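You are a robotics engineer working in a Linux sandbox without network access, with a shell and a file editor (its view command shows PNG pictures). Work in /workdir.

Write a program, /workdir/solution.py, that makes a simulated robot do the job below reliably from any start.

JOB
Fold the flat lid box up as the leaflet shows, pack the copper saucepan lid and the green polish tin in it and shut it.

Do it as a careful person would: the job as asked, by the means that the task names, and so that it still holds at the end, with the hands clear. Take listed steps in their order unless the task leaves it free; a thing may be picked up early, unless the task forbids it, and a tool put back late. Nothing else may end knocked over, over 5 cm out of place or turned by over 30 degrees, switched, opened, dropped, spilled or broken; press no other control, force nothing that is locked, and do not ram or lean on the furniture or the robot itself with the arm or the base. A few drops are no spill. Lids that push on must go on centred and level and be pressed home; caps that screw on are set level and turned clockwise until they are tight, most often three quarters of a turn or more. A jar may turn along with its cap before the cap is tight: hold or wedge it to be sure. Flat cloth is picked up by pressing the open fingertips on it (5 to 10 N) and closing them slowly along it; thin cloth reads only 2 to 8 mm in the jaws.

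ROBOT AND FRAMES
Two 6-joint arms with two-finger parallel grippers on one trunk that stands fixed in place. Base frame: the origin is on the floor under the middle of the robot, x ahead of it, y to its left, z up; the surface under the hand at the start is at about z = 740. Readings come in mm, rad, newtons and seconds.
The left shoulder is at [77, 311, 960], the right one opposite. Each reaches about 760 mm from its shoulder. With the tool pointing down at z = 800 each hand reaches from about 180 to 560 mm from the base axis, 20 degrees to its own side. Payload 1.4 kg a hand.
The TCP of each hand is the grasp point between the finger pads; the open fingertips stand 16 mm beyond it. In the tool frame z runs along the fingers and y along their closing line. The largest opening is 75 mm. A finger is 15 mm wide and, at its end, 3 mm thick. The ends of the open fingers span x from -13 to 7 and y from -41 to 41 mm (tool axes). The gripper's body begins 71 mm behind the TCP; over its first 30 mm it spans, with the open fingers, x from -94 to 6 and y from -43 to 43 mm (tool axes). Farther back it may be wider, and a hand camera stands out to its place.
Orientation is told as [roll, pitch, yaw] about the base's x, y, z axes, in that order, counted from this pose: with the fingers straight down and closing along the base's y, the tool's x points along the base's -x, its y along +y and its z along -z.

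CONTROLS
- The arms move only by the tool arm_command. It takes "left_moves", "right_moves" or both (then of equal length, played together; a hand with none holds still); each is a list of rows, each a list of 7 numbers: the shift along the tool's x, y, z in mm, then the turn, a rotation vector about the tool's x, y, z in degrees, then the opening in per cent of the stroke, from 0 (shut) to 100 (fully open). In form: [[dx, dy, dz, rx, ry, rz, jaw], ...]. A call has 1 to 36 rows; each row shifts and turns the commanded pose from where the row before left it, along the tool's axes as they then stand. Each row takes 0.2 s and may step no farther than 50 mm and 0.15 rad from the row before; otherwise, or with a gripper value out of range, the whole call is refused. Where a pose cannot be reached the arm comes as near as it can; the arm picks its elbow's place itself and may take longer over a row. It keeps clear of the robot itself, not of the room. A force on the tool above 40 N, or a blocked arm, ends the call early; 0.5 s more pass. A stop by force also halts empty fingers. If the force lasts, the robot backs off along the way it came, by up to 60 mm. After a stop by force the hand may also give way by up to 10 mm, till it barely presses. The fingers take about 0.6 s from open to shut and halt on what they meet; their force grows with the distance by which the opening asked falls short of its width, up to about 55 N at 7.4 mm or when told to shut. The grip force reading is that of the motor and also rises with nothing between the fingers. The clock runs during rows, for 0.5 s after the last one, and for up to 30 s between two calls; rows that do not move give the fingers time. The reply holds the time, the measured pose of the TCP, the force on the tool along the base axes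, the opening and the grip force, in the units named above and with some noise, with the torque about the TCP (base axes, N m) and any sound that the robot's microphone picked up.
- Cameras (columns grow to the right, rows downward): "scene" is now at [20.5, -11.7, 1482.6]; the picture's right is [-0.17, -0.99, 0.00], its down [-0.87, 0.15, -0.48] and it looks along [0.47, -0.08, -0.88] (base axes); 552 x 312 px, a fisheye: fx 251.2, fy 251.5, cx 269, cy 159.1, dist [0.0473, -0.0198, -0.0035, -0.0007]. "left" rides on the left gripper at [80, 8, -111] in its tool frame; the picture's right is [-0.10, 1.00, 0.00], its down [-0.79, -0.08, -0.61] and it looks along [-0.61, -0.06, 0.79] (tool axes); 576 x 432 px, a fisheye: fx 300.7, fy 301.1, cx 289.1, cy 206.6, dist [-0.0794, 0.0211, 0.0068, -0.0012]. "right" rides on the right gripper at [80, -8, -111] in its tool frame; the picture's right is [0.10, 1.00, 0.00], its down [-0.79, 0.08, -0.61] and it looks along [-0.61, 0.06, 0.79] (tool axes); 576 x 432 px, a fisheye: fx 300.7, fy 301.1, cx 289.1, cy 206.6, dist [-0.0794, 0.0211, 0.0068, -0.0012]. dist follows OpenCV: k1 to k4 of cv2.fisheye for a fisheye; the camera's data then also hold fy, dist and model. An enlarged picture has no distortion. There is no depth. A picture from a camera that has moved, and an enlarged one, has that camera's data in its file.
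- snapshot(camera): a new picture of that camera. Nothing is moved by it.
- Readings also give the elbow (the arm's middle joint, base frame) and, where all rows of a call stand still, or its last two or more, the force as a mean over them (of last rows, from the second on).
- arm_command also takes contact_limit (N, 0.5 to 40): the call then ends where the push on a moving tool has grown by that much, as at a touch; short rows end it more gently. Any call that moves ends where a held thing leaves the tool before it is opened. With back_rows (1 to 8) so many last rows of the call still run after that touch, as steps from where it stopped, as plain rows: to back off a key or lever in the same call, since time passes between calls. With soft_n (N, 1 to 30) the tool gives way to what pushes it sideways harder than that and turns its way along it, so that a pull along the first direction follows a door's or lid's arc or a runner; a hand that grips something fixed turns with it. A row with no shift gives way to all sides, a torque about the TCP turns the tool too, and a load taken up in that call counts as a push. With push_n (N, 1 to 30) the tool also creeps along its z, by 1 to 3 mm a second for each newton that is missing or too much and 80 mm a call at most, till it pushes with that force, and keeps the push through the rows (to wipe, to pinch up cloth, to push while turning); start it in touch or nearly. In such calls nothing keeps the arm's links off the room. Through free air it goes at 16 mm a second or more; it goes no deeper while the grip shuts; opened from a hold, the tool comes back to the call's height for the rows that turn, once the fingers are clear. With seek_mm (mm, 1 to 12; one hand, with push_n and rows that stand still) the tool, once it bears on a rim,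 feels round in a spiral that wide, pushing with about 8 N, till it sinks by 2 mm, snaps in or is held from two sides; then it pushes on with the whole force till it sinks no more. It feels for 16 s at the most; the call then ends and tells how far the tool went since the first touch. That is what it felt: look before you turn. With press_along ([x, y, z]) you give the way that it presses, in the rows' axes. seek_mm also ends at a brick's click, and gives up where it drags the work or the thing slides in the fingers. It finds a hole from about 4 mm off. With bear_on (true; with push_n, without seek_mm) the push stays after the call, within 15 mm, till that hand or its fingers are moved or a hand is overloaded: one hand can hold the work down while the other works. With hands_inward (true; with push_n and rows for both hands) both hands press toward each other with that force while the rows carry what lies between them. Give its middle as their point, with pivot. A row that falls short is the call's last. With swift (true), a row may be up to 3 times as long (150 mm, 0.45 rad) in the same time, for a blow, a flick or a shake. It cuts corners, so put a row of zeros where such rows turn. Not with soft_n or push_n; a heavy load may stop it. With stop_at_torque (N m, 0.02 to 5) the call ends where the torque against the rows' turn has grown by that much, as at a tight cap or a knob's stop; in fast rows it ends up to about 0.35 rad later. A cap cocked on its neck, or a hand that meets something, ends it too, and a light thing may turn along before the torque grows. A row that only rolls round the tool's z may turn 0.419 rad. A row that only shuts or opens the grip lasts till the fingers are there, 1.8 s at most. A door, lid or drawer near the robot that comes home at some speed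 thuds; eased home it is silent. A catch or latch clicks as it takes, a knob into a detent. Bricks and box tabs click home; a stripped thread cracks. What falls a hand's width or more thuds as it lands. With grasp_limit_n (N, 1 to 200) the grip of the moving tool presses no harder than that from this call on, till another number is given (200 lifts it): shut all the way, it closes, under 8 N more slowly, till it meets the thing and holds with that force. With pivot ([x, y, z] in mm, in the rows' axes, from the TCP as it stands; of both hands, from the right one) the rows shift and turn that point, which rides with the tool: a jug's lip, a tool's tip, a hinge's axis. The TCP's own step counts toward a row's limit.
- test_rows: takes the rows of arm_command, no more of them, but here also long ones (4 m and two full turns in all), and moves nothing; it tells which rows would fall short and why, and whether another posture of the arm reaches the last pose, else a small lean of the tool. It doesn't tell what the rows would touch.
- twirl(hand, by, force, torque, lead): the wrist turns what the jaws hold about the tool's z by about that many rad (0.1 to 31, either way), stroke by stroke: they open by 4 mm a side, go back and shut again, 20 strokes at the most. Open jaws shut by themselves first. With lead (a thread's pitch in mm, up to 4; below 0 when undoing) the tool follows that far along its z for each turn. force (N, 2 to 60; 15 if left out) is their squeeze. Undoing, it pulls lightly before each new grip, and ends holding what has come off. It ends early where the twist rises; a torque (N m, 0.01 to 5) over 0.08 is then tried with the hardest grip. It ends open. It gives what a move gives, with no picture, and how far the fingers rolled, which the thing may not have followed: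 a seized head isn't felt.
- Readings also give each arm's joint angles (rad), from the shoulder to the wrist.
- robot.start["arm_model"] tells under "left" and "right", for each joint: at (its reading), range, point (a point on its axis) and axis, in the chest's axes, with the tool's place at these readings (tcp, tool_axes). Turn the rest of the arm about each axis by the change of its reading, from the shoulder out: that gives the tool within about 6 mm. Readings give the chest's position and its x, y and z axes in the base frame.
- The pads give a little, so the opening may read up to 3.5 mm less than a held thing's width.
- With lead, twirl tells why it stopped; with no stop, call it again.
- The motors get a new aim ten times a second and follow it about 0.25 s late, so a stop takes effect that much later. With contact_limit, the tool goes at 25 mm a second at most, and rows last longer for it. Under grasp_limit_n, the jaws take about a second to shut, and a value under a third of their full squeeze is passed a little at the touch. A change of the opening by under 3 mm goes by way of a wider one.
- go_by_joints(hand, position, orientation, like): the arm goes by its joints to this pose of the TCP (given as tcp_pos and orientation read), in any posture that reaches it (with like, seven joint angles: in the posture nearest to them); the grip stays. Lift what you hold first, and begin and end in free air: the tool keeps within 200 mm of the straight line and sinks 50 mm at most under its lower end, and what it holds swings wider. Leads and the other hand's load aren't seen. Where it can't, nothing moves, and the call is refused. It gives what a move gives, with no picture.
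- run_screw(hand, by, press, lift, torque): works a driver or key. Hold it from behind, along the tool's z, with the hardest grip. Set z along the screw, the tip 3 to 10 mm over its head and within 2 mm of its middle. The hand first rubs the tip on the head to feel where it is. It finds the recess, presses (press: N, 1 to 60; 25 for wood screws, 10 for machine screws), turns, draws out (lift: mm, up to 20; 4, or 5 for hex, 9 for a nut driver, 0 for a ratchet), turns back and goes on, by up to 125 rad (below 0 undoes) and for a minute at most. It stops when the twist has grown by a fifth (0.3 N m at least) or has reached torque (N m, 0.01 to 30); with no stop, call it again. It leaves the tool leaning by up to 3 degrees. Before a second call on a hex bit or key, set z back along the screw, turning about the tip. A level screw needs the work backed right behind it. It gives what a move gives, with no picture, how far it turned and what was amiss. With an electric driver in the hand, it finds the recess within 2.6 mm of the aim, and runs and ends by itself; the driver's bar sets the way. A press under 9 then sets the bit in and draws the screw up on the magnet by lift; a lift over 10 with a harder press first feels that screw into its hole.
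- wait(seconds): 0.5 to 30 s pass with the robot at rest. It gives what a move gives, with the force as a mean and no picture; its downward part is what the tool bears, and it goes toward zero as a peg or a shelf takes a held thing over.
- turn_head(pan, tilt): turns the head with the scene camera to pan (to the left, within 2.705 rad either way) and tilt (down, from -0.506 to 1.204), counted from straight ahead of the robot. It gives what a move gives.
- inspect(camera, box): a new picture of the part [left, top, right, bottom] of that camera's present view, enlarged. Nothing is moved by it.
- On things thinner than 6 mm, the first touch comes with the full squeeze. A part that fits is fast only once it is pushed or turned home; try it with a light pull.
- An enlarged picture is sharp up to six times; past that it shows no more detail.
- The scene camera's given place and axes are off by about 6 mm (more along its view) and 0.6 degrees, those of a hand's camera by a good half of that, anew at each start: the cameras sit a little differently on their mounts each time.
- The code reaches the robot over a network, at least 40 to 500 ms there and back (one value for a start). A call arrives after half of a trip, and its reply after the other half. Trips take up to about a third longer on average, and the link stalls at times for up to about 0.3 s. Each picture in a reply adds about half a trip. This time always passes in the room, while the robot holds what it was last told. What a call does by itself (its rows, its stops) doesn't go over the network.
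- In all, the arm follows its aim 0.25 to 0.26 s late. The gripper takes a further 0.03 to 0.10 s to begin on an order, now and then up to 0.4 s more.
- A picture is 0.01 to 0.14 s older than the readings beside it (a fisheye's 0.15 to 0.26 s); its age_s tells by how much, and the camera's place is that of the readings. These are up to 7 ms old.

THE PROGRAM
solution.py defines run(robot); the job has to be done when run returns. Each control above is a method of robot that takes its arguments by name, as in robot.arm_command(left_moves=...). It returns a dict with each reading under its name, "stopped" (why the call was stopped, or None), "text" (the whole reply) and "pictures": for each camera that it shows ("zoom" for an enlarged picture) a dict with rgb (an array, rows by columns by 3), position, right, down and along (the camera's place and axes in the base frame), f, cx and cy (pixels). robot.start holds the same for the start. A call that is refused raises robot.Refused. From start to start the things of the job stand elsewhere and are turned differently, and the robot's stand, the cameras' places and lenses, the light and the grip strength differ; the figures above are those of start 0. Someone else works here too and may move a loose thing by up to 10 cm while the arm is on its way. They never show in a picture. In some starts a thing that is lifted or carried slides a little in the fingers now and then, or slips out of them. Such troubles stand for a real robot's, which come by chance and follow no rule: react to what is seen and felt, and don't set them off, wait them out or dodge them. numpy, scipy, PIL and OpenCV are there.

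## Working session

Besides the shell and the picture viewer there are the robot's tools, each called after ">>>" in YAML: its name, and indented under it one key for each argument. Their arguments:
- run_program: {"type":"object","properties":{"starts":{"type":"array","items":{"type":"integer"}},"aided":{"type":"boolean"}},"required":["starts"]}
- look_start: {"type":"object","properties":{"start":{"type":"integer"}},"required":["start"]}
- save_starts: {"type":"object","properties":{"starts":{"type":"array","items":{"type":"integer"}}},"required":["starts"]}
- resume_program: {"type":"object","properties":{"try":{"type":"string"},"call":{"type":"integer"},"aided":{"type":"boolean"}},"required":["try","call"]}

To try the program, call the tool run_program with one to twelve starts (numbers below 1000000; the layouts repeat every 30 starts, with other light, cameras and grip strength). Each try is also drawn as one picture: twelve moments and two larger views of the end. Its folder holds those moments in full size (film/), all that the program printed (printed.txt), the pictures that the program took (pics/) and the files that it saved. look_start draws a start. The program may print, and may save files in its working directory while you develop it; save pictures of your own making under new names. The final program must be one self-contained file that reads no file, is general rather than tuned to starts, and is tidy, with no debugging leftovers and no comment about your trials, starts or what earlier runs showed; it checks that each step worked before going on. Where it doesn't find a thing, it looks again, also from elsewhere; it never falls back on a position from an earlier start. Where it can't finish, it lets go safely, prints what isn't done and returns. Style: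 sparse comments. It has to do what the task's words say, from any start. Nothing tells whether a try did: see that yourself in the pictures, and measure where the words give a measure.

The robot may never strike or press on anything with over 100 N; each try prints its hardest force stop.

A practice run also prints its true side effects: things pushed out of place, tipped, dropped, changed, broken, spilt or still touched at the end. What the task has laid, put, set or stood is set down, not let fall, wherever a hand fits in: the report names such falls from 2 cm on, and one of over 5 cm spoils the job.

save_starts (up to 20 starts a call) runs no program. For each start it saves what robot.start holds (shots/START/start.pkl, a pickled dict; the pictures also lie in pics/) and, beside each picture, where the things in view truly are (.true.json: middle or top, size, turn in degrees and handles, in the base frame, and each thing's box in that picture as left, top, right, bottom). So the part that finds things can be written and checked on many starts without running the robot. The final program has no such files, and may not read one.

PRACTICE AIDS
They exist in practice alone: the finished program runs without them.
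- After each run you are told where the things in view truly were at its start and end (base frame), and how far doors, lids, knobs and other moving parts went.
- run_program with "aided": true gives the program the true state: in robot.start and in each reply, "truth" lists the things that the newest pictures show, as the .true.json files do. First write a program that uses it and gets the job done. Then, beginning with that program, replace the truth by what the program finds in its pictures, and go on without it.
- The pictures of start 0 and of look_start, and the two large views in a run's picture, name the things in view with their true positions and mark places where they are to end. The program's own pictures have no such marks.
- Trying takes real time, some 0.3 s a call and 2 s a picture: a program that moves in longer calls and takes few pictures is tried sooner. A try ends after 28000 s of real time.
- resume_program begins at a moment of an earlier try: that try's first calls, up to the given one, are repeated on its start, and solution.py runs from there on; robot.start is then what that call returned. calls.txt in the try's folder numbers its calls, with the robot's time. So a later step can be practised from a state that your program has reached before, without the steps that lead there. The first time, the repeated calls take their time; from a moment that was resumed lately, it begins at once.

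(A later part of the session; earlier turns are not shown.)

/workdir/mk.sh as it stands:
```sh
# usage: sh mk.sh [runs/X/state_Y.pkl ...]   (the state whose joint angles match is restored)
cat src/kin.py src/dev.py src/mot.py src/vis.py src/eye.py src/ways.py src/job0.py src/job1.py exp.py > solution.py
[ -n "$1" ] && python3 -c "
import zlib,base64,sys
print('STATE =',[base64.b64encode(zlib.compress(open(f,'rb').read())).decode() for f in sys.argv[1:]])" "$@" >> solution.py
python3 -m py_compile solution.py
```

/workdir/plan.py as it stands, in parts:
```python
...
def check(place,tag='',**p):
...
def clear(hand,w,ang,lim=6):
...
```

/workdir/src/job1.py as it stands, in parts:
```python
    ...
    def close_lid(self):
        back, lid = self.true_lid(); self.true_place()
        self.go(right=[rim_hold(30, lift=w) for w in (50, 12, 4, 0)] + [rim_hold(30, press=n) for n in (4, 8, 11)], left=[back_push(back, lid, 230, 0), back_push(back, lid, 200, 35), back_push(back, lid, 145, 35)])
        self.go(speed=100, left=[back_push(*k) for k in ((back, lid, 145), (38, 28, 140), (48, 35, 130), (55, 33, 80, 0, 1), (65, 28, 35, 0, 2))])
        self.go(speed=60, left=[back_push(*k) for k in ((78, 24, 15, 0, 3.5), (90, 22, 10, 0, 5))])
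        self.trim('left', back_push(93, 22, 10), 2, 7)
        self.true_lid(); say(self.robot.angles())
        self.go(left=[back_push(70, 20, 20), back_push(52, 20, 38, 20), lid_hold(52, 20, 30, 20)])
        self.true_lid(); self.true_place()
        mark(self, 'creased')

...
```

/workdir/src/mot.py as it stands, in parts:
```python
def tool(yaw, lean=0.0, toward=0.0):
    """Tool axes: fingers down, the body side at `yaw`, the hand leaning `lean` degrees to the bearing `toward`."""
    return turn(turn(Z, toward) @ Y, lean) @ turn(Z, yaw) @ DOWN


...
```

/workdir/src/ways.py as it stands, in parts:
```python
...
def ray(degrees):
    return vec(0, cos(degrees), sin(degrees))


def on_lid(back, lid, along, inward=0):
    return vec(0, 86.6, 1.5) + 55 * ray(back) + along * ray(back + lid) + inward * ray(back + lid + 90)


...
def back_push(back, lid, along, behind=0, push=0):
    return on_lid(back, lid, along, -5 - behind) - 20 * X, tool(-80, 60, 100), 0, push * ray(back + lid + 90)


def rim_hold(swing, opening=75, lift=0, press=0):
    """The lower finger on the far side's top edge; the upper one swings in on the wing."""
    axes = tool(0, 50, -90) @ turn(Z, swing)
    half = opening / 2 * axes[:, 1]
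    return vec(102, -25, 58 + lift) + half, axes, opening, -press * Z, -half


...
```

```bash
cd /workdir && cat src/vis.py src/eye.py plan.py
```

```text
class Camera:
    def __init__(self, picture):
        self.rgb = np.asarray(picture['rgb'])
        self.p = np.array(picture['position'], float)
        self.R = Rot.from_matrix(np.column_stack([picture[k] for k in ('right', 'down', 'along')])).as_matrix()
        self.f = vec(picture['f'], picture.get('fy', picture['f']))
        self.c = vec(picture['cx'], picture['cy'])
        self.k = np.array(picture['dist']) if picture.get('model') == 'fisheye' else None

    def bend(self, t):
        return t * (1 + np.polyval([*self.k[::-1], 0], t * t))

    def project(self, P):
        d = (P - self.p) @ self.R
        if self.k is None:
            return self.c + self.f * d[..., :2] / np.maximum(d[..., 2:], 1e-3)
        r = np.hypot(d[..., :1], d[..., 1:2]) + 1e-9
        return self.c + self.f * d[..., :2] * self.bend(np.minimum(np.arctan2(r, d[..., 2:]), 1.5)) / r

    def rays(self, px):
        d = (np.asarray(px, float) - self.c) / self.f
        if self.k is not None:
            r = np.linalg.norm(d, axis=-1, keepdims=True) + 1e-9
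            t = np.linspace(0, 1.45, 300)
            d = d * np.tan(np.interp(r, self.bend(t), t)) / r
        return np.concatenate([d, np.ones_like(d[..., :1])], -1) @ self.R.T

    def on_level(self, px, z):
        d = self.rays(px)
        return self.p + d * (z - self.p[2]) / d[..., 2:]

    def inside(self, px, margin=3):
        ok = ((px > margin) & (px < vec(*self.rgb.shape[1::-1]) - 1 - margin)).all(-1)
        return ok if self.k is None else ok & (np.linalg.norm((px - self.c) / self.f, axis=-1) < 0.97)


def sample(image, px):
    px = np.asarray(px, np.float32)
    flat = px.reshape(-1, px.shape[-2], 2)
    out = cv2.remap(image, flat[..., 0], flat[..., 1], cv2.INTER_LINEAR, borderMode=cv2.BORDER_REPLICATE)
    return out.reshape(px.shape[:-1] + image.shape[2:])


def mirrored(half):
    return half + [(-u, v) for u, v in half[::-1]]


def blank_panels():
    """name: (parent, point on the crease, direction away from it, outline); u runs across the blank, v toward the lid."""
    panels = {
        'base': (None, (0, 0), (0, 1), mirrored([(101.5, -86.6), (101.5, 86.6)])),
        'front': ('base', (0, -86.6), (0, -1), mirrored([(103, -141.7), (103, -86.6)])),
        'top': ('front', (0, -141.7), (0, -1), mirrored([(99.3, -148.4), (99.5, -141.7)])),
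        'inner': ('top', (0, -148.4), (0, -1), mirrored([(38.5, -202.3), (41, -205), (71.5, -205), (74, -202.3), (96.3, -202.3), (99.3, -148.4)])),
        'back': ('base', (0, 86.6), (0, 1), mirrored([(101.5, 86.6), (101.5, 141.6)])),
        'lid': ('back', (0, 141.6), (0, 1), mirrored([(97.2, 141.6), (97.2, 304.7)])),
        'flap': ('lid', (0, 304.7), (0, 1), mirrored([(92.5, 304.7), (81, 351.7)])),
    }
    for s, tag in ((1, '+'), (-1, '-')):
        def at(points, t=1):
            return [(s * u, t * v) for u, v in points][::s * t]
        ear = [(104.3, 83.3), (155.3, 83.3), (155.3, 123.5), (145, 143.3), (104.3, 143.3)]
        wing = [(97.2, 148), (106, 150), (116, 156.5), (125.5, 167), (135, 181.5), (144.3, 199.5), (144.3, 280), (97.2, 298)]
        panels['side' + tag] = ('base', (s * 101.5, 0), (s, 0), at([(101.5, -83.3), (157, -83.3), (157, 83.3), (101.5, 83.3)]))
        panels['front ear' + tag] = ('side' + tag, (s * 130, -83.3), (0, -1), at(ear, -1))
        panels['back ear' + tag] = ('side' + tag, (s * 130, 83.3), (0, 1), at(ear))
        panels['wing' + tag] = ('lid', (s * 97.2, 223), (s, 0), at(wing))
    return panels


PANELS = blank_panels()
HALF = 1.4


def free_edges(step=6.0):
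    """For each panel, points on its cut edges and their outward normals."""
    edges = {}
    for name, (_, _, _, outline) in PANELS.items():
        rows = []
        for a, b in zip(np.array(outline, float), np.roll(outline, -1, 0)):
            n = round(np.linalg.norm(b - a) / step)
            out = unit([b[1] - a[1], a[0] - b[0]])
            for t in (np.arange(n) + 0.5) / max(n, 1):
                p = a + t * (b - a)
                if all(cv2.pointPolygonTest(np.float32(o[3]), tuple(map(float, p + 5 * out)), True) < -0.5 for o in PANELS.values()):
                    rows.append([*p, 0, *out, 0])
        edges[name] = np.array(rows).reshape(-1, 6)
    return edges


EDGES = free_edges()


def cardness(rgb):
    c = rgb.astype(np.float32)
    return (c[..., 0] - c[..., 2]) / (c.sum(-1) + 150)


def panel_poses(place, angles):
    """For each panel, the turn and shift that take its flat mid-plane into the room."""
    poses = {}
    for name, (parent, crease, away, _) in PANELS.items():
        R, t = poses.get(parent) or (turn(Z, place[2]), vec(*place[:2], TABLE + HALF))
        S, crease = turn((away[1], -away[0], 0), angles.get(name, 0)), vec(*crease, 0)
        poses[name] = R @ S, t + R @ (crease - S @ crease)
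    return poses


FLAT = np.vstack(list(EDGES.values()))


def flat_outline(x, y, yaw):
    R = turn(Z, yaw)
    return FLAT[:, :3] @ R.T + vec(x, y, TABLE + 2 * HALF), FLAT[:, 3:] @ R.T


def image_normals(cam, P, along, out):
    px = cam.project(P)
    t = cam.project(P + along) - px
    n = t[:, ::-1] * vec(1, -1) / (np.linalg.norm(t, axis=1, keepdims=True) + 1e-9)
    return px, n * np.where(((cam.project(P + out) - px) * n).sum(1, keepdims=True) < 0, -1, 1)


def fit_flat(cam, place, spread, reaches):
    """Fit the flat blank's outline by moving the camera (first six of `spread`) and the blank (last three)."""
    p0, R0, K = cam.p, cam.R, cardness(cam.rgb)

    def outline(x):
        x = x * spread
        cam.p, cam.R = p0 + R0 @ x[:3], R0 @ spin(np.radians(x[3:6]))
        return flat_outline(*(place + x[6:]))

    def residuals(x):
        return np.r_[((cam.project(outline(x)[0][ok]) - hit[ok]) * n[ok]).sum(1) * 6 / reach, 0.5 * x]

    x = np.zeros(9)
    for reach in reaches:
        P, N = outline(x)
        px, n = image_normals(cam, P, np.cross(Z, N), N)
        blur = 0.6 + reach / 20
        soft = cv2.GaussianBlur(K, (0, 0), blur)
        line = px[:, None] + np.linspace(-reach, reach, 61)[:, None] * n[:, None]
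        step = sample(soft, line - 1.5 * blur * n[:, None]) - sample(soft, line + 1.5 * blur * n[:, None])
        step *= (sample(cam.hidden, line) == 0) & cam.inside(line)
        best = step.argmax(1)
        hit = line[np.arange(len(P)), best]
        ok = (step.max(1) > 0.04) & (best % 60 > 0) & cam.inside(px) & (sample(cam.hidden, px) == 0)
        x = least_squares(residuals, x, loss='cauchy').x
    return x * spread, int((abs(residuals(x)[:-9]) < 1.5).sum())


def find_flat(cam):
    """Rough place and yaw of the flat blank from a view of the whole table."""
    gx, gy = np.meshgrid(np.arange(-250, 1100, 5), np.arange(-750, 750, 5), indexing='ij')
    px = cam.project(np.stack([gx, gy, 0 * gx + TABLE], -1))
    K = sample(cardness(cam.rgb), px)
    seen = cam.inside(px) & (gx > 190) & (sample(cam.hidden, px) == 0)
    K = np.clip((K - np.median(K[seen & (gx < 900) & (abs(gy) < 550)]) - 0.06) / 0.03, -1, 1) * seen
    best = (-1, None)
    for yaw in range(-180, 180, 3):
        shape = np.zeros((161, 161), np.uint8)
        for _, _, _, outline in PANELS.values():
            cv2.fillPoly(shape, [np.int32(np.round(np.array(outline) @ turn(Z, yaw)[1::-1, :2].T / 5 + 80))], 1)
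        mask = 2 * shape.astype(np.float32) - cv2.dilate(shape, np.ones((9, 9), np.uint8))
        _, score, _, (j, i) = cv2.minMaxLoc(cv2.matchTemplate(K.astype(np.float32), mask / np.float32(shape.sum()), cv2.TM_CCORR))
        if score > best[0]:
            best = score, vec(gx[i + 80, 0], gy[0, j + 80], yaw)
    return best


def fingertip_pixels(cam):
    """The two open fingertips in a hand camera that is posed in tool axes."""
    grey = cam.rgb.astype(np.float32).mean(2)
    found = []
    for corner in TIP_CORNERS:
        grid = np.stack(np.meshgrid(np.arange(-25, 25, 0.25), np.arange(-28, 30, 0.25)), -1) + cam.project(corner)
        patch = sample(grey, grid)
        light, dark = np.median(patch[:40]), np.percentile(patch[-40:], 10)
        count, labels, stats, _ = cv2.connectedComponentsWithStats(np.uint8(patch < 0.6 * light + 0.4 * dark))
        if count < 2 or light < 2 * dark or np.ptp(np.percentile(patch[:40], [2, 98])) > 0.4 * light:
            found.append([np.nan] * 2)
            continue
        ys, xs = np.nonzero(labels == 1 + stats[1:, 4].argmax())
        found.append(grid[0, 0] + vec(xs[ys < ys.min() + 10].mean(), ys.min()) / 4 if ys.min() > 8 else [np.nan] * 2)
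    return found


TIP_CORNERS = np.array([[7.0, -39, 16], [7.0, 39, 16]])


def mounted(cam, error):
    cam.p, cam.R = cam.p + cam.R @ error[:3], cam.R @ spin(np.radians(error[3:6]))
    return cam


class Eyes:
    """Hands out pictures whose camera poses are corrected, with the robot's own parts masked."""

    def __init__(self, robot, arms):
        self.robot, self.arms = robot, arms
        self.mount = {name: np.zeros(6) for name in ('scene', *HANDS)}
        self.wide = None

    def correct(self, name, picture):
        cam = mounted(Camera(picture), self.mount[name])
        if name in HANDS:
            p, R = pose_of(self.arms.now, name)
            tp, tR = true_pose(name, p, R, self.arms.error[name])
            cam.p, cam.R = tp + tR @ R.T @ (cam.p - p), tR @ R.T @ cam.R
        cam.hidden = np.zeros(cam.rgb.shape[:2], np.uint8)
        for h in HANDS:
            balls = arm_balls(h, *self.arms.tip(h), self.arms.now[h + '_opening'] / 0.75)
            ring = np.array([math.cos(a) * cam.R[:, 0] + math.sin(a) * cam.R[:, 1] for a in np.arange(12) * math.pi / 6])
            for part in BALL_GROUPS[:3] if h == name else BALL_GROUPS:
                rim = (balls[part, None, :3] + (balls[part, None, 3:] + 4) * ring).reshape(-1, 3)
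                rim = rim[(rim - cam.p) @ cam.R[:, 2] > 20]
                if len(rim) > 2:
                    cv2.fillConvexPoly(cam.hidden, cv2.convexHull(np.int32(np.clip(cam.project(rim), -9000, 9000))), 255)
        return cam

    def look(self, name):
        self.picture = self.robot.snapshot(camera=name)['pictures'][name]
        cam = self.correct(name, self.picture)
        if name == 'scene':
            self.wide = cam
        return cam

    def zoom(self, points, margin=8):
        px = self.wide.project(points)
        box = np.clip(np.r_[px.min(0) - margin, px.max(0) + margin], 0, self.wide.rgb.shape[1::-1] * 2)
        return self.correct('scene', self.robot.inspect(camera='scene', box=[int(b) for b in box])['pictures']['zoom'])

    def sight_blank(self, hand, place):
        """One calibration view: the read TCP pose, the camera in tool axes, and its pose as the blank tells it."""
        cam = self.look(hand)
        _, support = fit_flat(cam, place, vec(10, 10, 10, 4, 4, 4, 0, 0, 0), (45, 30, 20, 12, 6, 3, 3))
        p, R = pose_of(self.arms.now, hand)
        own = Camera(self.picture)
        own.p, own.R = R.T @ (own.p - p), R.T @ own.R
        return (p, R, own, cam) if support > 60 else None

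    def calibrate(self, hand, views):
        spread = np.r_[np.radians([0.6, 0.7, 0.7, 3, 1.2, 3]), 14, 8, 6, 3.5, 3.5, 4.5, 0.35, 0.35, 0.35]
        tips = np.ma.median(np.ma.masked_invalid([fingertip_pixels(v[2]) for v in views]), 0)
        own = views[0][2]
        p0, R0 = own.p, own.R

        def residuals(x):
            own.p, own.R = p0, R0
            mounted(own, (x * spread)[9:])
            out = []
            for p, R, _, cam in views:
                tp, tR = true_pose(hand, p, R, x * spread)
                out += [*(tp + tR @ own.p - cam.p), *np.degrees(rotvec(tR @ own.R @ cam.R.T)) * 3]
            return np.r_[out, 3 * (own.project(TIP_CORNERS) - tips).filled(0).ravel(), 0.7 * x]

        fit = least_squares(residuals, np.zeros(15))
        fit = least_squares(residuals, fit.x, loss='cauchy', f_scale=2.5)
        self.arms.error[hand], self.mount[hand] = np.split(fit.x * spread, [9])
        return float(np.median(abs(fit.fun[:6 * len(views)])))
for f in ('kin','mot','vis','ways'): exec(open(f'src/{f}.py').read())
np.set_printoptions(precision=0,suppress=True,linewidth=200)
def E(place,**p): return ease({h:in_room(vec(*place),h,*w) for h,w in p.items()})
def check(place,tag='',**p):
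    s=tag; B={}
    for h,w in p.items():
        tip,S,j=in_room(vec(*place),h,*w)
        q,sp=inverse(h,tip-S@TIP,S); B[h]=arm_balls(h,tip,S,j)
        m=np.minimum(q-LIMITS[:,0],LIMITS[:,1]-q)
        s+=f' {h[0]} q{np.degrees(q)} lim{np.degrees(m.min()):.0f} spare{sp:.0f} low{(B[h][70:,2]-B[h][70:,3]).min()-740:.0f} minx{(B[h][:100,0]-B[h][:100,3]).min():.0f}'
    if len(B)==2: s+=f" gap{gap(B['left'],B['right']):.0f}"
    print(s.replace('. ',' '),f'ease{E(place,**p):.0f}')
def table(f,xs=(350,380,410,440),ys=(100,50,0,-50,-100),yaws=(-20,-10,0,10,20)):
    print('  x   '+' | '.join(f'yaw{a:4d} y={ys[0]}..{ys[-1]}'.ljust(4*len(ys)+0) for a in yaws))
    for x in xs: print(x,' ',' | '.join(''.join(f'{max(-99,f((x,y,a))):4.0f}' for y in ys) for a in yaws))
TRAY={'side+':90,'side-':90,'front ear+':90,'front ear-':90,'back ear+':72,'back ear-':72,'front':90,'top':90,'inner':90}
def polydist(P,poly):
    poly=np.array(poly,float); a=poly; b=np.roll(poly,-1,0); d=b-a
    r=P[:,None,:2]-a; t=np.clip((r*d).sum(-1)/(d*d).sum(-1),0,1)
    dist=np.linalg.norm(r-t[...,None]*d,axis=-1).min(1)
    inside=((d[:,0]*r[...,1]-d[:,1]*r[...,0])>=0).all(1)
    return np.hypot(np.where(inside,0,dist),P[:,2])
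def clear(hand,w,ang,lim=6):
    tip,S,j=in_room(vec(0,0,0),hand,*w[:3]); B=hand_balls(hand,j); C=B[:,:3]@S.T+tip-S@TIP; out=[]
    for n,(R,t) in panel_poses(vec(0,0,0),{**TRAY,**ang}).items():
        d=polydist((C-t)@R,PANELS[n][3])-B[:,3]-1.4
        for nm,sl in (('A',slice(0,35)),('B',slice(35,70)),('body',slice(70,94)),('cam',slice(94,101))):
            i=d[sl].argmin()+sl.start
            if d[i]<lim: out.append(f'{n}/{nm}(x{B[i,0]:.0f},z{B[i,2]:.0f}):{d[i]:.0f}')
    low=(C[:,2]-B[:,3]).min()-TABLE
    if low<lim: out.append(f'table:{low:.0f}')
    return ' '.join(out)
```

```bash
cd /workdir && cat > f2.py <<'E'
exec(open('plan.py').read())
P=(410,-15,-8)
for yaw,tow in ((-80,100),(-70,110),(-60,120)):
    def bp(back,lid,along,behind=0,push=0):
        return on_lid(back, lid, along, -5 - behind) - 20 * X, tool(yaw, 60, tow), 0, push * ray(back + lid + 90)
    print(yaw)
    for k in ((23,18,200,0),(23,18,185,35),(23,18,145,35),(23,18,145),(38,28,140),(48,35,130),(55,33,80),(65,28,35),(78,24,15),(93,22,10)):
        check(P,str(k),left=bp(*k),right=rim_hold(30)); print('     ',clear('left',bp(*k),{'back':k[0],'lid':k[1],'wing+':66,'wing-':66,'flap':62,'back ear+':90,'back ear-':90},1))
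E
python3 f2.py
```

```text
-80
(23, 18, 200, 0) l q[ 17  36  87  81 147 118.] lim-0 spare103 low123 minx343 r q[12 57 73 28 44 60.] lim42 spare67 low76 minx451 gap314 ease-1
      
(23, 18, 185, 35) l q[ 19  41  88  77 146 121.] lim-3 spare106 low86 minx344 r q[12 57 73 28 44 60.] lim42 spare67 low76 minx451 gap321 ease-6
      
(23, 18, 145, 35) l q[ 15  40  97  64 148 114.] lim4 spare129 low60 minx340 r q[12 57 73 28 44 60.] lim42 spare67 low76 minx451 gap295 ease8
      
(23, 18, 145) l q[ 11  34  99  62 149 108.] lim10 spare137 low87 minx337 r q[12 57 73 28 44 60.] lim42 spare67 low76 minx451 gap275 ease21
      lid/A(x-7,z6):-4 lid/B(x-7,z6):-4 flap/A(x-11,z-3):-5 flap/B(x-15,z-3):-5
(38, 28, 140) l q[  2  22 105  53 150  90.] lim28 spare154 low134 minx329 r q[12 57 73 28 44 60.] lim42 spare67 low76 minx451 gap235 ease58
      lid/A(x-15,z-3):-2 lid/B(x-7,z13):-2 flap/A(x-15,z-3):-2 flap/B(x-15,z-3):-1
(48, 35, 130) l q[ -6  17 110  40 149  75.] lim29 spare170 low143 minx322 r q[12 57 73 28 44 60.] lim42 spare67 low76 minx451 gap206 ease60
      lid/A(x-7,z13):-0 lid/B(x-7,z13):0
(55, 33, 80) l q[ -9  21 116  25 148  70.] lim30 spare194 low99 minx319 r q[12 57 73 28 44 60.] lim42 spare67 low76 minx451 gap186 ease62
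      lid/A(x-7,z13):0 lid/B(x-7,z13):1
(65, 28, 35) l q[-11  26 121  12 148  66.] lim30 spare208 low59 minx318 r q[12 57 73 28 44 60.] lim42 spare67 low76 minx451 gap178 ease64
      lid/A(x-7,z13):1
(78, 24, 15) l q[-13  28 122   5 147  62.] lim31 spare214 low43 minx316 r q[12 57 73 28 44 60.] lim42 spare67 low76 minx451 gap167 ease65
      
(93, 22, 10) l q[-15  29 123   0 146  58.] lim32 spare217 low40 minx314 r q[12 57 73 28 44 60.] lim42 spare67 low76 minx451 gap156 ease67
      
-70
(23, 18, 200, 0) l q[ 18  27 100  62 150 101.] lim17 spare140 low123 minx333 r q[12 57 73 28 44 60.] lim42 spare67 low76 minx451 gap314 ease35
      
(23, 18, 185, 35) l q[ 19  33 101  59 149 105.] lim13 spare143 low86 minx334 r q[12 57 73 28 44 60.] lim42 spare67 low76 minx451 gap321 ease28
      
(23, 18, 145, 35) l q[ 15  32 110  44 150  96.] lim22 spare170 low60 minx330 r q[12 57 73 28 44 60.] lim42 spare67 low76 minx451 gap295 ease46
      
(23, 18, 145) l q[ 11  25 112  41 150  89.] lim28 spare179 low87 minx327 r q[12 57 73 28 44 60.] lim42 spare67 low76 minx451 gap275 ease59
      lid/A(x-6,z-3):-5 lid/B(x-7,z6):-3 flap/A(x-11,z-3):-5 flap/B(x-15,z-3):-5
(38, 28, 140) l q[  2  14 117  32 148  70.] lim30 spare196 low134 minx319 r q[12 57 73 28 44 60.] lim42 spare67 low76 minx451 gap235 ease62
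      lid/A(x-15,z-3):-4 lid/B(x-7,z13):-1 flap/A(x-15,z-3):-4 flap/B(x-15,z-3):-1
(48, 35, 130) l q[ -6  10 121  20 145  56.] lim33 spare211 low143 minx312 r q[12 57 73 28 44 60.] lim42 spare67 low76 minx451 gap206 ease67
      lid/A(x-7,z13):-1 lid/B(x-7,z13):1
(55, 33, 80) l q[-10  15 128   5 144  52.] lim34 spare234 low99 minx310 r q[12 57 73 28 44 60.] lim42 spare67 low76 minx451 gap186 ease67
      lid/A(x-7,z13):0
(65, 28, 35) l q[-12  21 131  -8 142  48.] lim36 spare248 low59 minx308 r q[12 57 73 28 44 60.] lim42 spare67 low76 minx451 gap178 ease67
      lid/A(x-7,z13):1
(78, 24, 15) l q[-14  24 132 -14 141  45.] lim37 spare252 low43 minx306 r q[12 57 73 28 44 60.] lim42 spare67 low76 minx451 gap168 ease67
      
(93, 22, 10) l q[-17  25 133 -18 139  42.] lim39 spare254 low40 minx304 r q[12 57 73 28 44 60.] lim42 spare67 low76 minx451 gap156 ease67
      
-60
(23, 18, 200, 0) l q[ 18  18 113  41 150  82.] lim28 spare182 low123 minx326 r q[12 57 73 28 44 60.] lim42 spare67 low76 minx451 gap314 ease59
      
(23, 18, 185, 35) l q[ 20  24 114  37 150  85.] lim28 spare186 low86 minx327 r q[12 57 73 28 44 60.] lim42 spare67 low76 minx451 gap321 ease59
      
(23, 18, 145, 35) l q[ 15  24 123  21 149  76.] lim29 spare215 low60 minx323 r q[12 57 73 28 44 60.] lim42 spare67 low76 minx451 gap295 ease60
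      
(23, 18, 145) l q[ 11  18 125  19 148  69.] lim30 spare224 low87 minx320 r q[12 57 73 28 44 60.] lim42 spare67 low76 minx451 gap276 ease62
      lid/A(x-6,z-3):-5 lid/B(x-7,z6):-3 flap/A(x-6,z-3):-4 flap/B(x-15,z-3):-5
(38, 28, 140) l q[  1   7 128  13 144  52.] lim34 spare236 low134 minx312 r q[12 57 73 28 44 60.] lim42 spare67 low76 minx451 gap236 ease67
      lid/A(x-15,z-3):-5 lid/B(x-7,z13):-1 flap/A(x-15,z-3):-5 flap/B(x-15,z-3):-1
(48, 35, 130) l q[ -8   4 131   5 138  41.] lim40 spare246 low143 minx305 r q[12 57 73 28 44 60.] lim42 spare67 low76 minx451 gap206 ease67
      lid/A(x-7,z13):-1
(55, 33, 80) l q[-12  10 136 -10 136  37.] lim39 spare268 low99 minx303 r q[12 57 73 28 44 60.] lim42 spare67 low76 minx451 gap186 ease67
      lid/A(x-7,z13):-0
(65, 28, 35) l q[-14  18 139 -23 134  34.] lim36 spare280 low59 minx301 r q[12 57 73 28 44 60.] lim42 spare67 low76 minx451 gap179 ease67
      lid/A(x-7,z13):0
(78, 24, 15) l q[-17  22 140 -29 133  32.] lim35 spare283 low43 minx299 r q[12 57 73 28 44 60.] lim42 spare67 low76 minx451 gap168 ease67
      
(93, 22, 10) l q[-19  23 140 -32 130  29.] lim35 spare282 low40 minx297 r q[12 57 73 28 44 60.] lim42 spare67 low76 minx451 gap156 ease67
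      
```

```bash
cd /workdir && sed -i 's/tool(-80, 60, 100), 0, push/tool(-70, 60, 110), 0, push/' src/ways.py && sed -i 's/back_push(back, lid, 230, 0), back_push(back, lid, 200, 35)/back_push(back, lid, 215, -10), back_push(back, lid, 190, 35)/' src/job1.py && sh mk.sh runs/042_start21/state_end.pkl && cat last.sh
```

```text
# usage: sh last.sh [n_runs]
for d in $(ls -d runs/* | tail -${1:-1}); do echo $d; cat $d/out.txt; done; date
```

>>> resume_program:
  try: "042_start21"
  call: 221
  aided: true

```text
start 21: the program ran to its end; ended at 463 s after 37 calls; force stops 0; side effects: lid box flap is still touched; picture: runs/043_start21/film.png
truly, at the start (base frame, mm): flat lid box middle [379.0, -1.0, 741.0], turned -12.0 degrees; copper saucepan lid middle [353.0, 476.0, 755.0], turned -112.0 degrees; flat lid box inside top [380.0, 1.0, 743.0], turned -12.0 degrees; green polish tin middle [512.0, -229.0, 749.0], turned -179.0 degrees; flat lid box inner wall middle [344.0, -173.0, 741.0], turned to -0.0 degrees (shut 90.0, open 0.0); flat lid box wall top middle [350.0, -143.0, 741.0], turned to -0.0 degrees (shut 90.0, open 0.0); flat lid box left lid wing middle [309.0, 245.0, 741.0], turned to 0.0 degrees (shut 90.0, open 0.0); flat lid box lid flap middle [445.0, 320.0, 741.0], turned to 0.0 degrees (shut 90.0, open 0.0); flat lid box front wall middle [357.0, -113.0, 741.0], turned to -0.0 degrees (shut 90.0, open 0.0); flat lid box left front ear middle [230.0, -85.0, 741.0], turned to -0.0 degrees (shut 90.0, open 0.0); flat lid box right front ear middle [483.0, -137.0, 741.0], turned to -0.0 degrees (shut 90.0, open 0.0); flat lid box lid middle [424.0, 218.0, 741.0], turned to 0.0 degrees (shut 90.0, open 0.0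); flat lid box left back ear middle [276.0, 135.0, 741.0], turned to 0.0 degrees (shut 90.0, open 0.0)
truly, at the end (base frame, mm): flat lid box middle [395.0, -147.0, 741.0], turned 21.0 degrees; copper saucepan lid middle [353.0, 476.0, 755.0], turned -112.0 degrees; flat lid box inside top [394.0, -145.0, 743.0], turned 21.0 degrees; green polish tin middle [512.0, -229.0, 749.0], turned -179.0 degrees; flat lid box lid middle [346.0, -19.0, 866.0], turned to 23.2 degrees (shut 90.0, open 0.0); flat lid box right side middle [490.0, -110.0, 769.0], turned to 89.5 degrees (shut 90.0, open 0.0); flat lid box right back ear middle [434.0, -46.0, 769.0], turned to 96.5 degrees (shut 90.0, open 0.0); flat lid box right lid wing middle [451.0, 2.0, 873.0], turned to 65.0 degrees (shut 90.0, open 0.0); flat lid box lid flap middle [346.0, -18.0, 961.0], turned to 59.9 degrees (shut 90.0, open 0.0); flat lid box left lid wing middle [253.0, -74.0, 873.0], turned to 65.3 degrees (shut 90.0, open 0.0); flat lid box back wall middle [358.0, -51.0, 764.0], turned to 54.1 degrees (shut 90.0, open 0.0); flat lid box right front ear middle [492.0, -198.0, 769.0], turned to 89.6 degrees (shut 90.0, open 0.0); flat lid box left back ear middle [297.0, -95.0, 769.0], turned to 89.3 degrees (shut 90.0, open 0.0); flat lid box wall top middle [425.0, -225.0, 797.0], turned to 85.6 degrees (shut 90.0, open 0.0); flat lid box inner wall middle [424.0, -221.0, 770.0], turned to 93.6 degrees (shut 90.0, open 0.0); flat lid box front wall middle [426.0, -228.0, 769.0], turned to 89.5 degrees (shut 90.0, open 0.0)
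truly, parts that move: flat lid box inner wall turns from 90 (shut) to 0 (open) degrees: -0 at the start, -0 to 93.9 on the way, 93.6 at the end; flat lid box wall top turns from 90 (shut) to 0 (open) degrees: -0 at the start, -0 to 87.4 on the way, 85.6 at the end; flat lid box left lid wing turns from 90 (shut) to 0 (open) degrees: 0 at the start, 0 to 117.3 on the way, 65.3 at the end; flat lid box lid flap turns from 90 (shut) to 0 (open) degrees: 0 at the start, -22 to 110.1 on the way, 59.9 at the end; flat lid box front wall turns from 90 (shut) to 0 (open) degrees: -0 at the start, -0 to 90.4 on the way, 89.5 at the end; flat lid box left front ear turns from 90 (shut) to 0 (open) degrees: -0 at the start, -0 to 90 on the way, 89.6 at the end; flat lid box right front ear turns from 90 (shut) to 0 (open) degrees: -0 at the start, -0 to 90 on the way, 89.6 at the end; flat lid box lid turns from 90 (shut) to 0 (open) degrees: 0 at the start, -1.1 to 41.8 on the way, 23.2 at the end
```

```bash
cd /workdir && sh last.sh
```

```text
runs/043_start21
223  r at [ 2.2 -84.7 27 ] o8.6 g55 err [1 -1 -0] F [3 1 -1]  | 417,-16,1 y-11 t0 S-=89 S+=89 FE-=90 FE+=90 BE-=90 BE+=97 FW=90 WT=87 IW=94 LID=17 W-=66 FL=-9
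224  r at [ 1.8 -84.6 23.4] o8.6 g55 err [-0 3 9] F [-1 -2 16]  | 413,-16,0 y-10
227  l at [15.2 277.6 149.3] o74.6 g0 err [5 0 5] F [0 0 3]  | W+=65
228  l at [14.8 277.6 148.2] o2.0 g55 err [5 0 4] F [0 -1 0]  | LID=18 FL=-2
229  l at [16.8 257.2 115.2] o2.0 g56 err [1 -4 -0] F [-1 -1 2]  | 412,-15,0 y-9 LID=16 FL=110
230  l at [-3.8 244.1 189.2] o30.0 g0 err [3 -2 -0] F [3 1 -3]  | LID=17 FL=61
231  r at [ 0.8 -86.5 92.1] o49.7 g0 err [-0 -3 -2] F [-2 -1 -3]  | y-10 WT=86 IW=93
== MARK flap call 231 time 431.9 | 412,-15,0 y-10 t0 S-=89 S+=89 FE-=90 FE+=90 BE+=97 FW=90 WT=86 IW=93 LID=17 W-=66 W+=65 FL=61
233  l at [-12.7 273.7 88.5] o0.0 g42 err [3 0 1] F [4 3 -1] r at [125.4 -8.8 77.1] o74.4 g0 err [3 11 23] F [-3 -1 10]  | y-9 BW=23
234  l at [-14.7 108.4 93.4] o0.0 g42 err [5 -1 5] F [0 2 4]  | BE-=90 BW=61 LID=38 W-=65 FL=60
235  l at [-16.6 78.2 76 ] o0.0 g42 err [8 -2 7] F [-0 2 5]  | S-=89 BW=87 LID=30
236 trim l at [-17.6 83.7 71.7] o0.0 g42 err [9 -3 6] F [1 1 3]  | BW=85 LID=29
237 trim l at [-19.5 84.5 68 ] o0.0 g42 err [8 -3 7] F [0 2 4]  | BW=86 LID=28
| 412,-15,0 y-9 t0 S-=89 S+=89 FE+=90 BE-=90 BE+=97 FW=90 WT=86 IW=93 BW=86 LID=28 W-=65 W+=65
239  l at [-61.2 162.5 93.3] o74.6 g0 err [4 -1 -0] F [-0 1 2]  | 398,-25,0 y-3 IW=94 BW=48 LID=21 FL=60
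== MARK creased call 240 time 448.5 | 398,-25,0 y-3 t0 S+=89 FE+=90 BE-=90 BE+=97 FW=90 WT=86 IW=94 BW=48 LID=21 W-=65 W+=65 FL=60
241  l at [-43.9 102.6 105.3] o74.8 g0 err [-1 -3 3] F [-0 0 -4]  | 382,-55,0 y11 S-=89 BW=74 LID=29
242  l at [-17.7 115.5 100.6] o74.8 g0 err [-0 -3 2] F [-2 3 3] r at [122 2.7 60.4] o68.5 g0 err [1 -1 1] F [2 0 -2]  | 379,-81,0 y15 S+=90 BE-=89 BE+=96 FW=90 BW=69 LID=26
245  l at [-9.9 137.6 93.4] o74.6 g0 err [0 -2 3] F [1 1 -5] r at [124.7 18.1 57.5] o56.0 g0 err [2 -0 3] F [-0 1 2]  | 386,-110,0 y20 BW=58 LID=24
248  l at [-7.5 141.6 85.1] o74.6 g0 err [1 -2 2] F [-1 -0 -5] r at [124.6 14.7 52.5] o43.0 g0 err [1 0 3] F [-2 2 3]  | 388,-117,0 y23 BW=59 LID=25
251  l at [-5.8 147.5 75.7] o74.6 g0 err [1 -2 2] F [-0 3 2] r at [126.5 15.7 47.9] o31.9 g0 err [1 1 3] F [-5 2 4]  | 389,-126,0 y25 S-=89 BW=60
254  l at [ 1.2 152.1 74.3] o74.6 g0 err [1 -3 3] F [-1 3 1] r at [138.7 7 42.6] o31.8 g0 err [2 0 3] F [-7 3 2]  | 388,-129,0 y27 BW=62
255  l at [-3.2 166.3 81.3] o74.8 g0 err [2 -2 2] F [-1 1 0]  | 390,-137,0 y25 BW=64 LID=26
256  l at [ 3.4 197.8 118.7] o74.6 g0 err [2 -2 1] F [2 -3 -0] r at [139.9 52 77.3] o31.9 g0 err [-1 -1 -3] F [0 0 -3]  | 395,-147,0 y21 BW=54 LID=23
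== MARK end call 258 time 463.0 | 395,-147,0 y21 t0 S+=90 FE+=90 BE-=89 BE+=96 FW=90 WT=86 IW=94 BW=54 LID=23 W-=65 W+=65 FL=60
real time 70.52392554283142 calls 258
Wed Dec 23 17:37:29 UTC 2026
```

View /workdir/runs/043_start21/film.png

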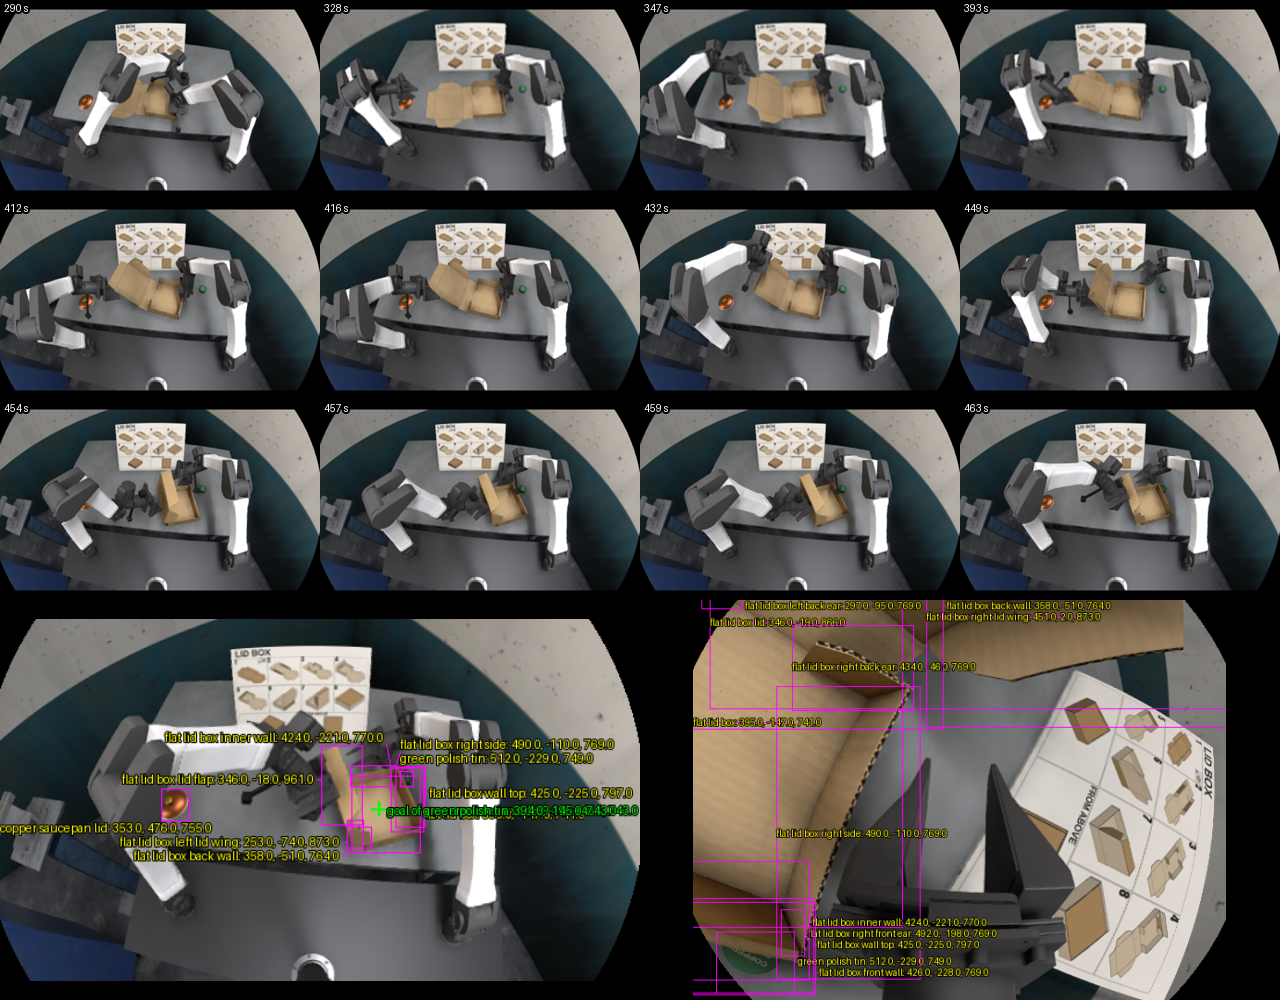

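```bash
cd /workdir && ls runs/043_start21/film runs/043_start21/pics; python3 -c "
exec(open('plan.py').read())
np.set_printoptions(precision=2)
for k in (rim_hold(30),rim_hold(-7,68)): print(k[0],k[0]+k[4]); print(k[1])
"
```

```text
runs/043_start21/film:
00_290s.png
01_328s.png
02_347s.png
03_393s.png
04_412s.png
05_416s.png
06_432s.png
07_449s.png
08_454s.png
09_457s.png
10_459s.png
11_463s.png

runs/043_start21/pics:
269_scene.json
269_scene.png
273_scene.json
273_scene.png
274_scene.json
274_scene.png
280_scene.json
280_scene.png
286_scene.json
286_scene.png
288_scene.json
288_scene.png
291_scene.json
291_scene.png
292_zoom.json
292_zoom.png
294_scene.json
294_scene.png
295_zoom.json
295_zoom.png
297_scene.json
297_scene.png
298_zoom.json
298_zoom.png
300_scene.json
300_scene.png
301_zoom.json
301_zoom.png
305_scene.json
305_scene.png
306_zoom.json
306_zoom.png
[120.75  -4.12  82.88] [102. -25.  58.]
[[-0.87  0.5  -0.  ]
 [ 0.32  0.56  0.77]
 [ 0.38  0.66 -0.64]]
[97.86 -3.31 83.85] [102. -25.  58.]
[[-0.99 -0.12 -0.  ]
 [-0.08  0.64  0.77]
 [-0.09  0.76 -0.64]]
```

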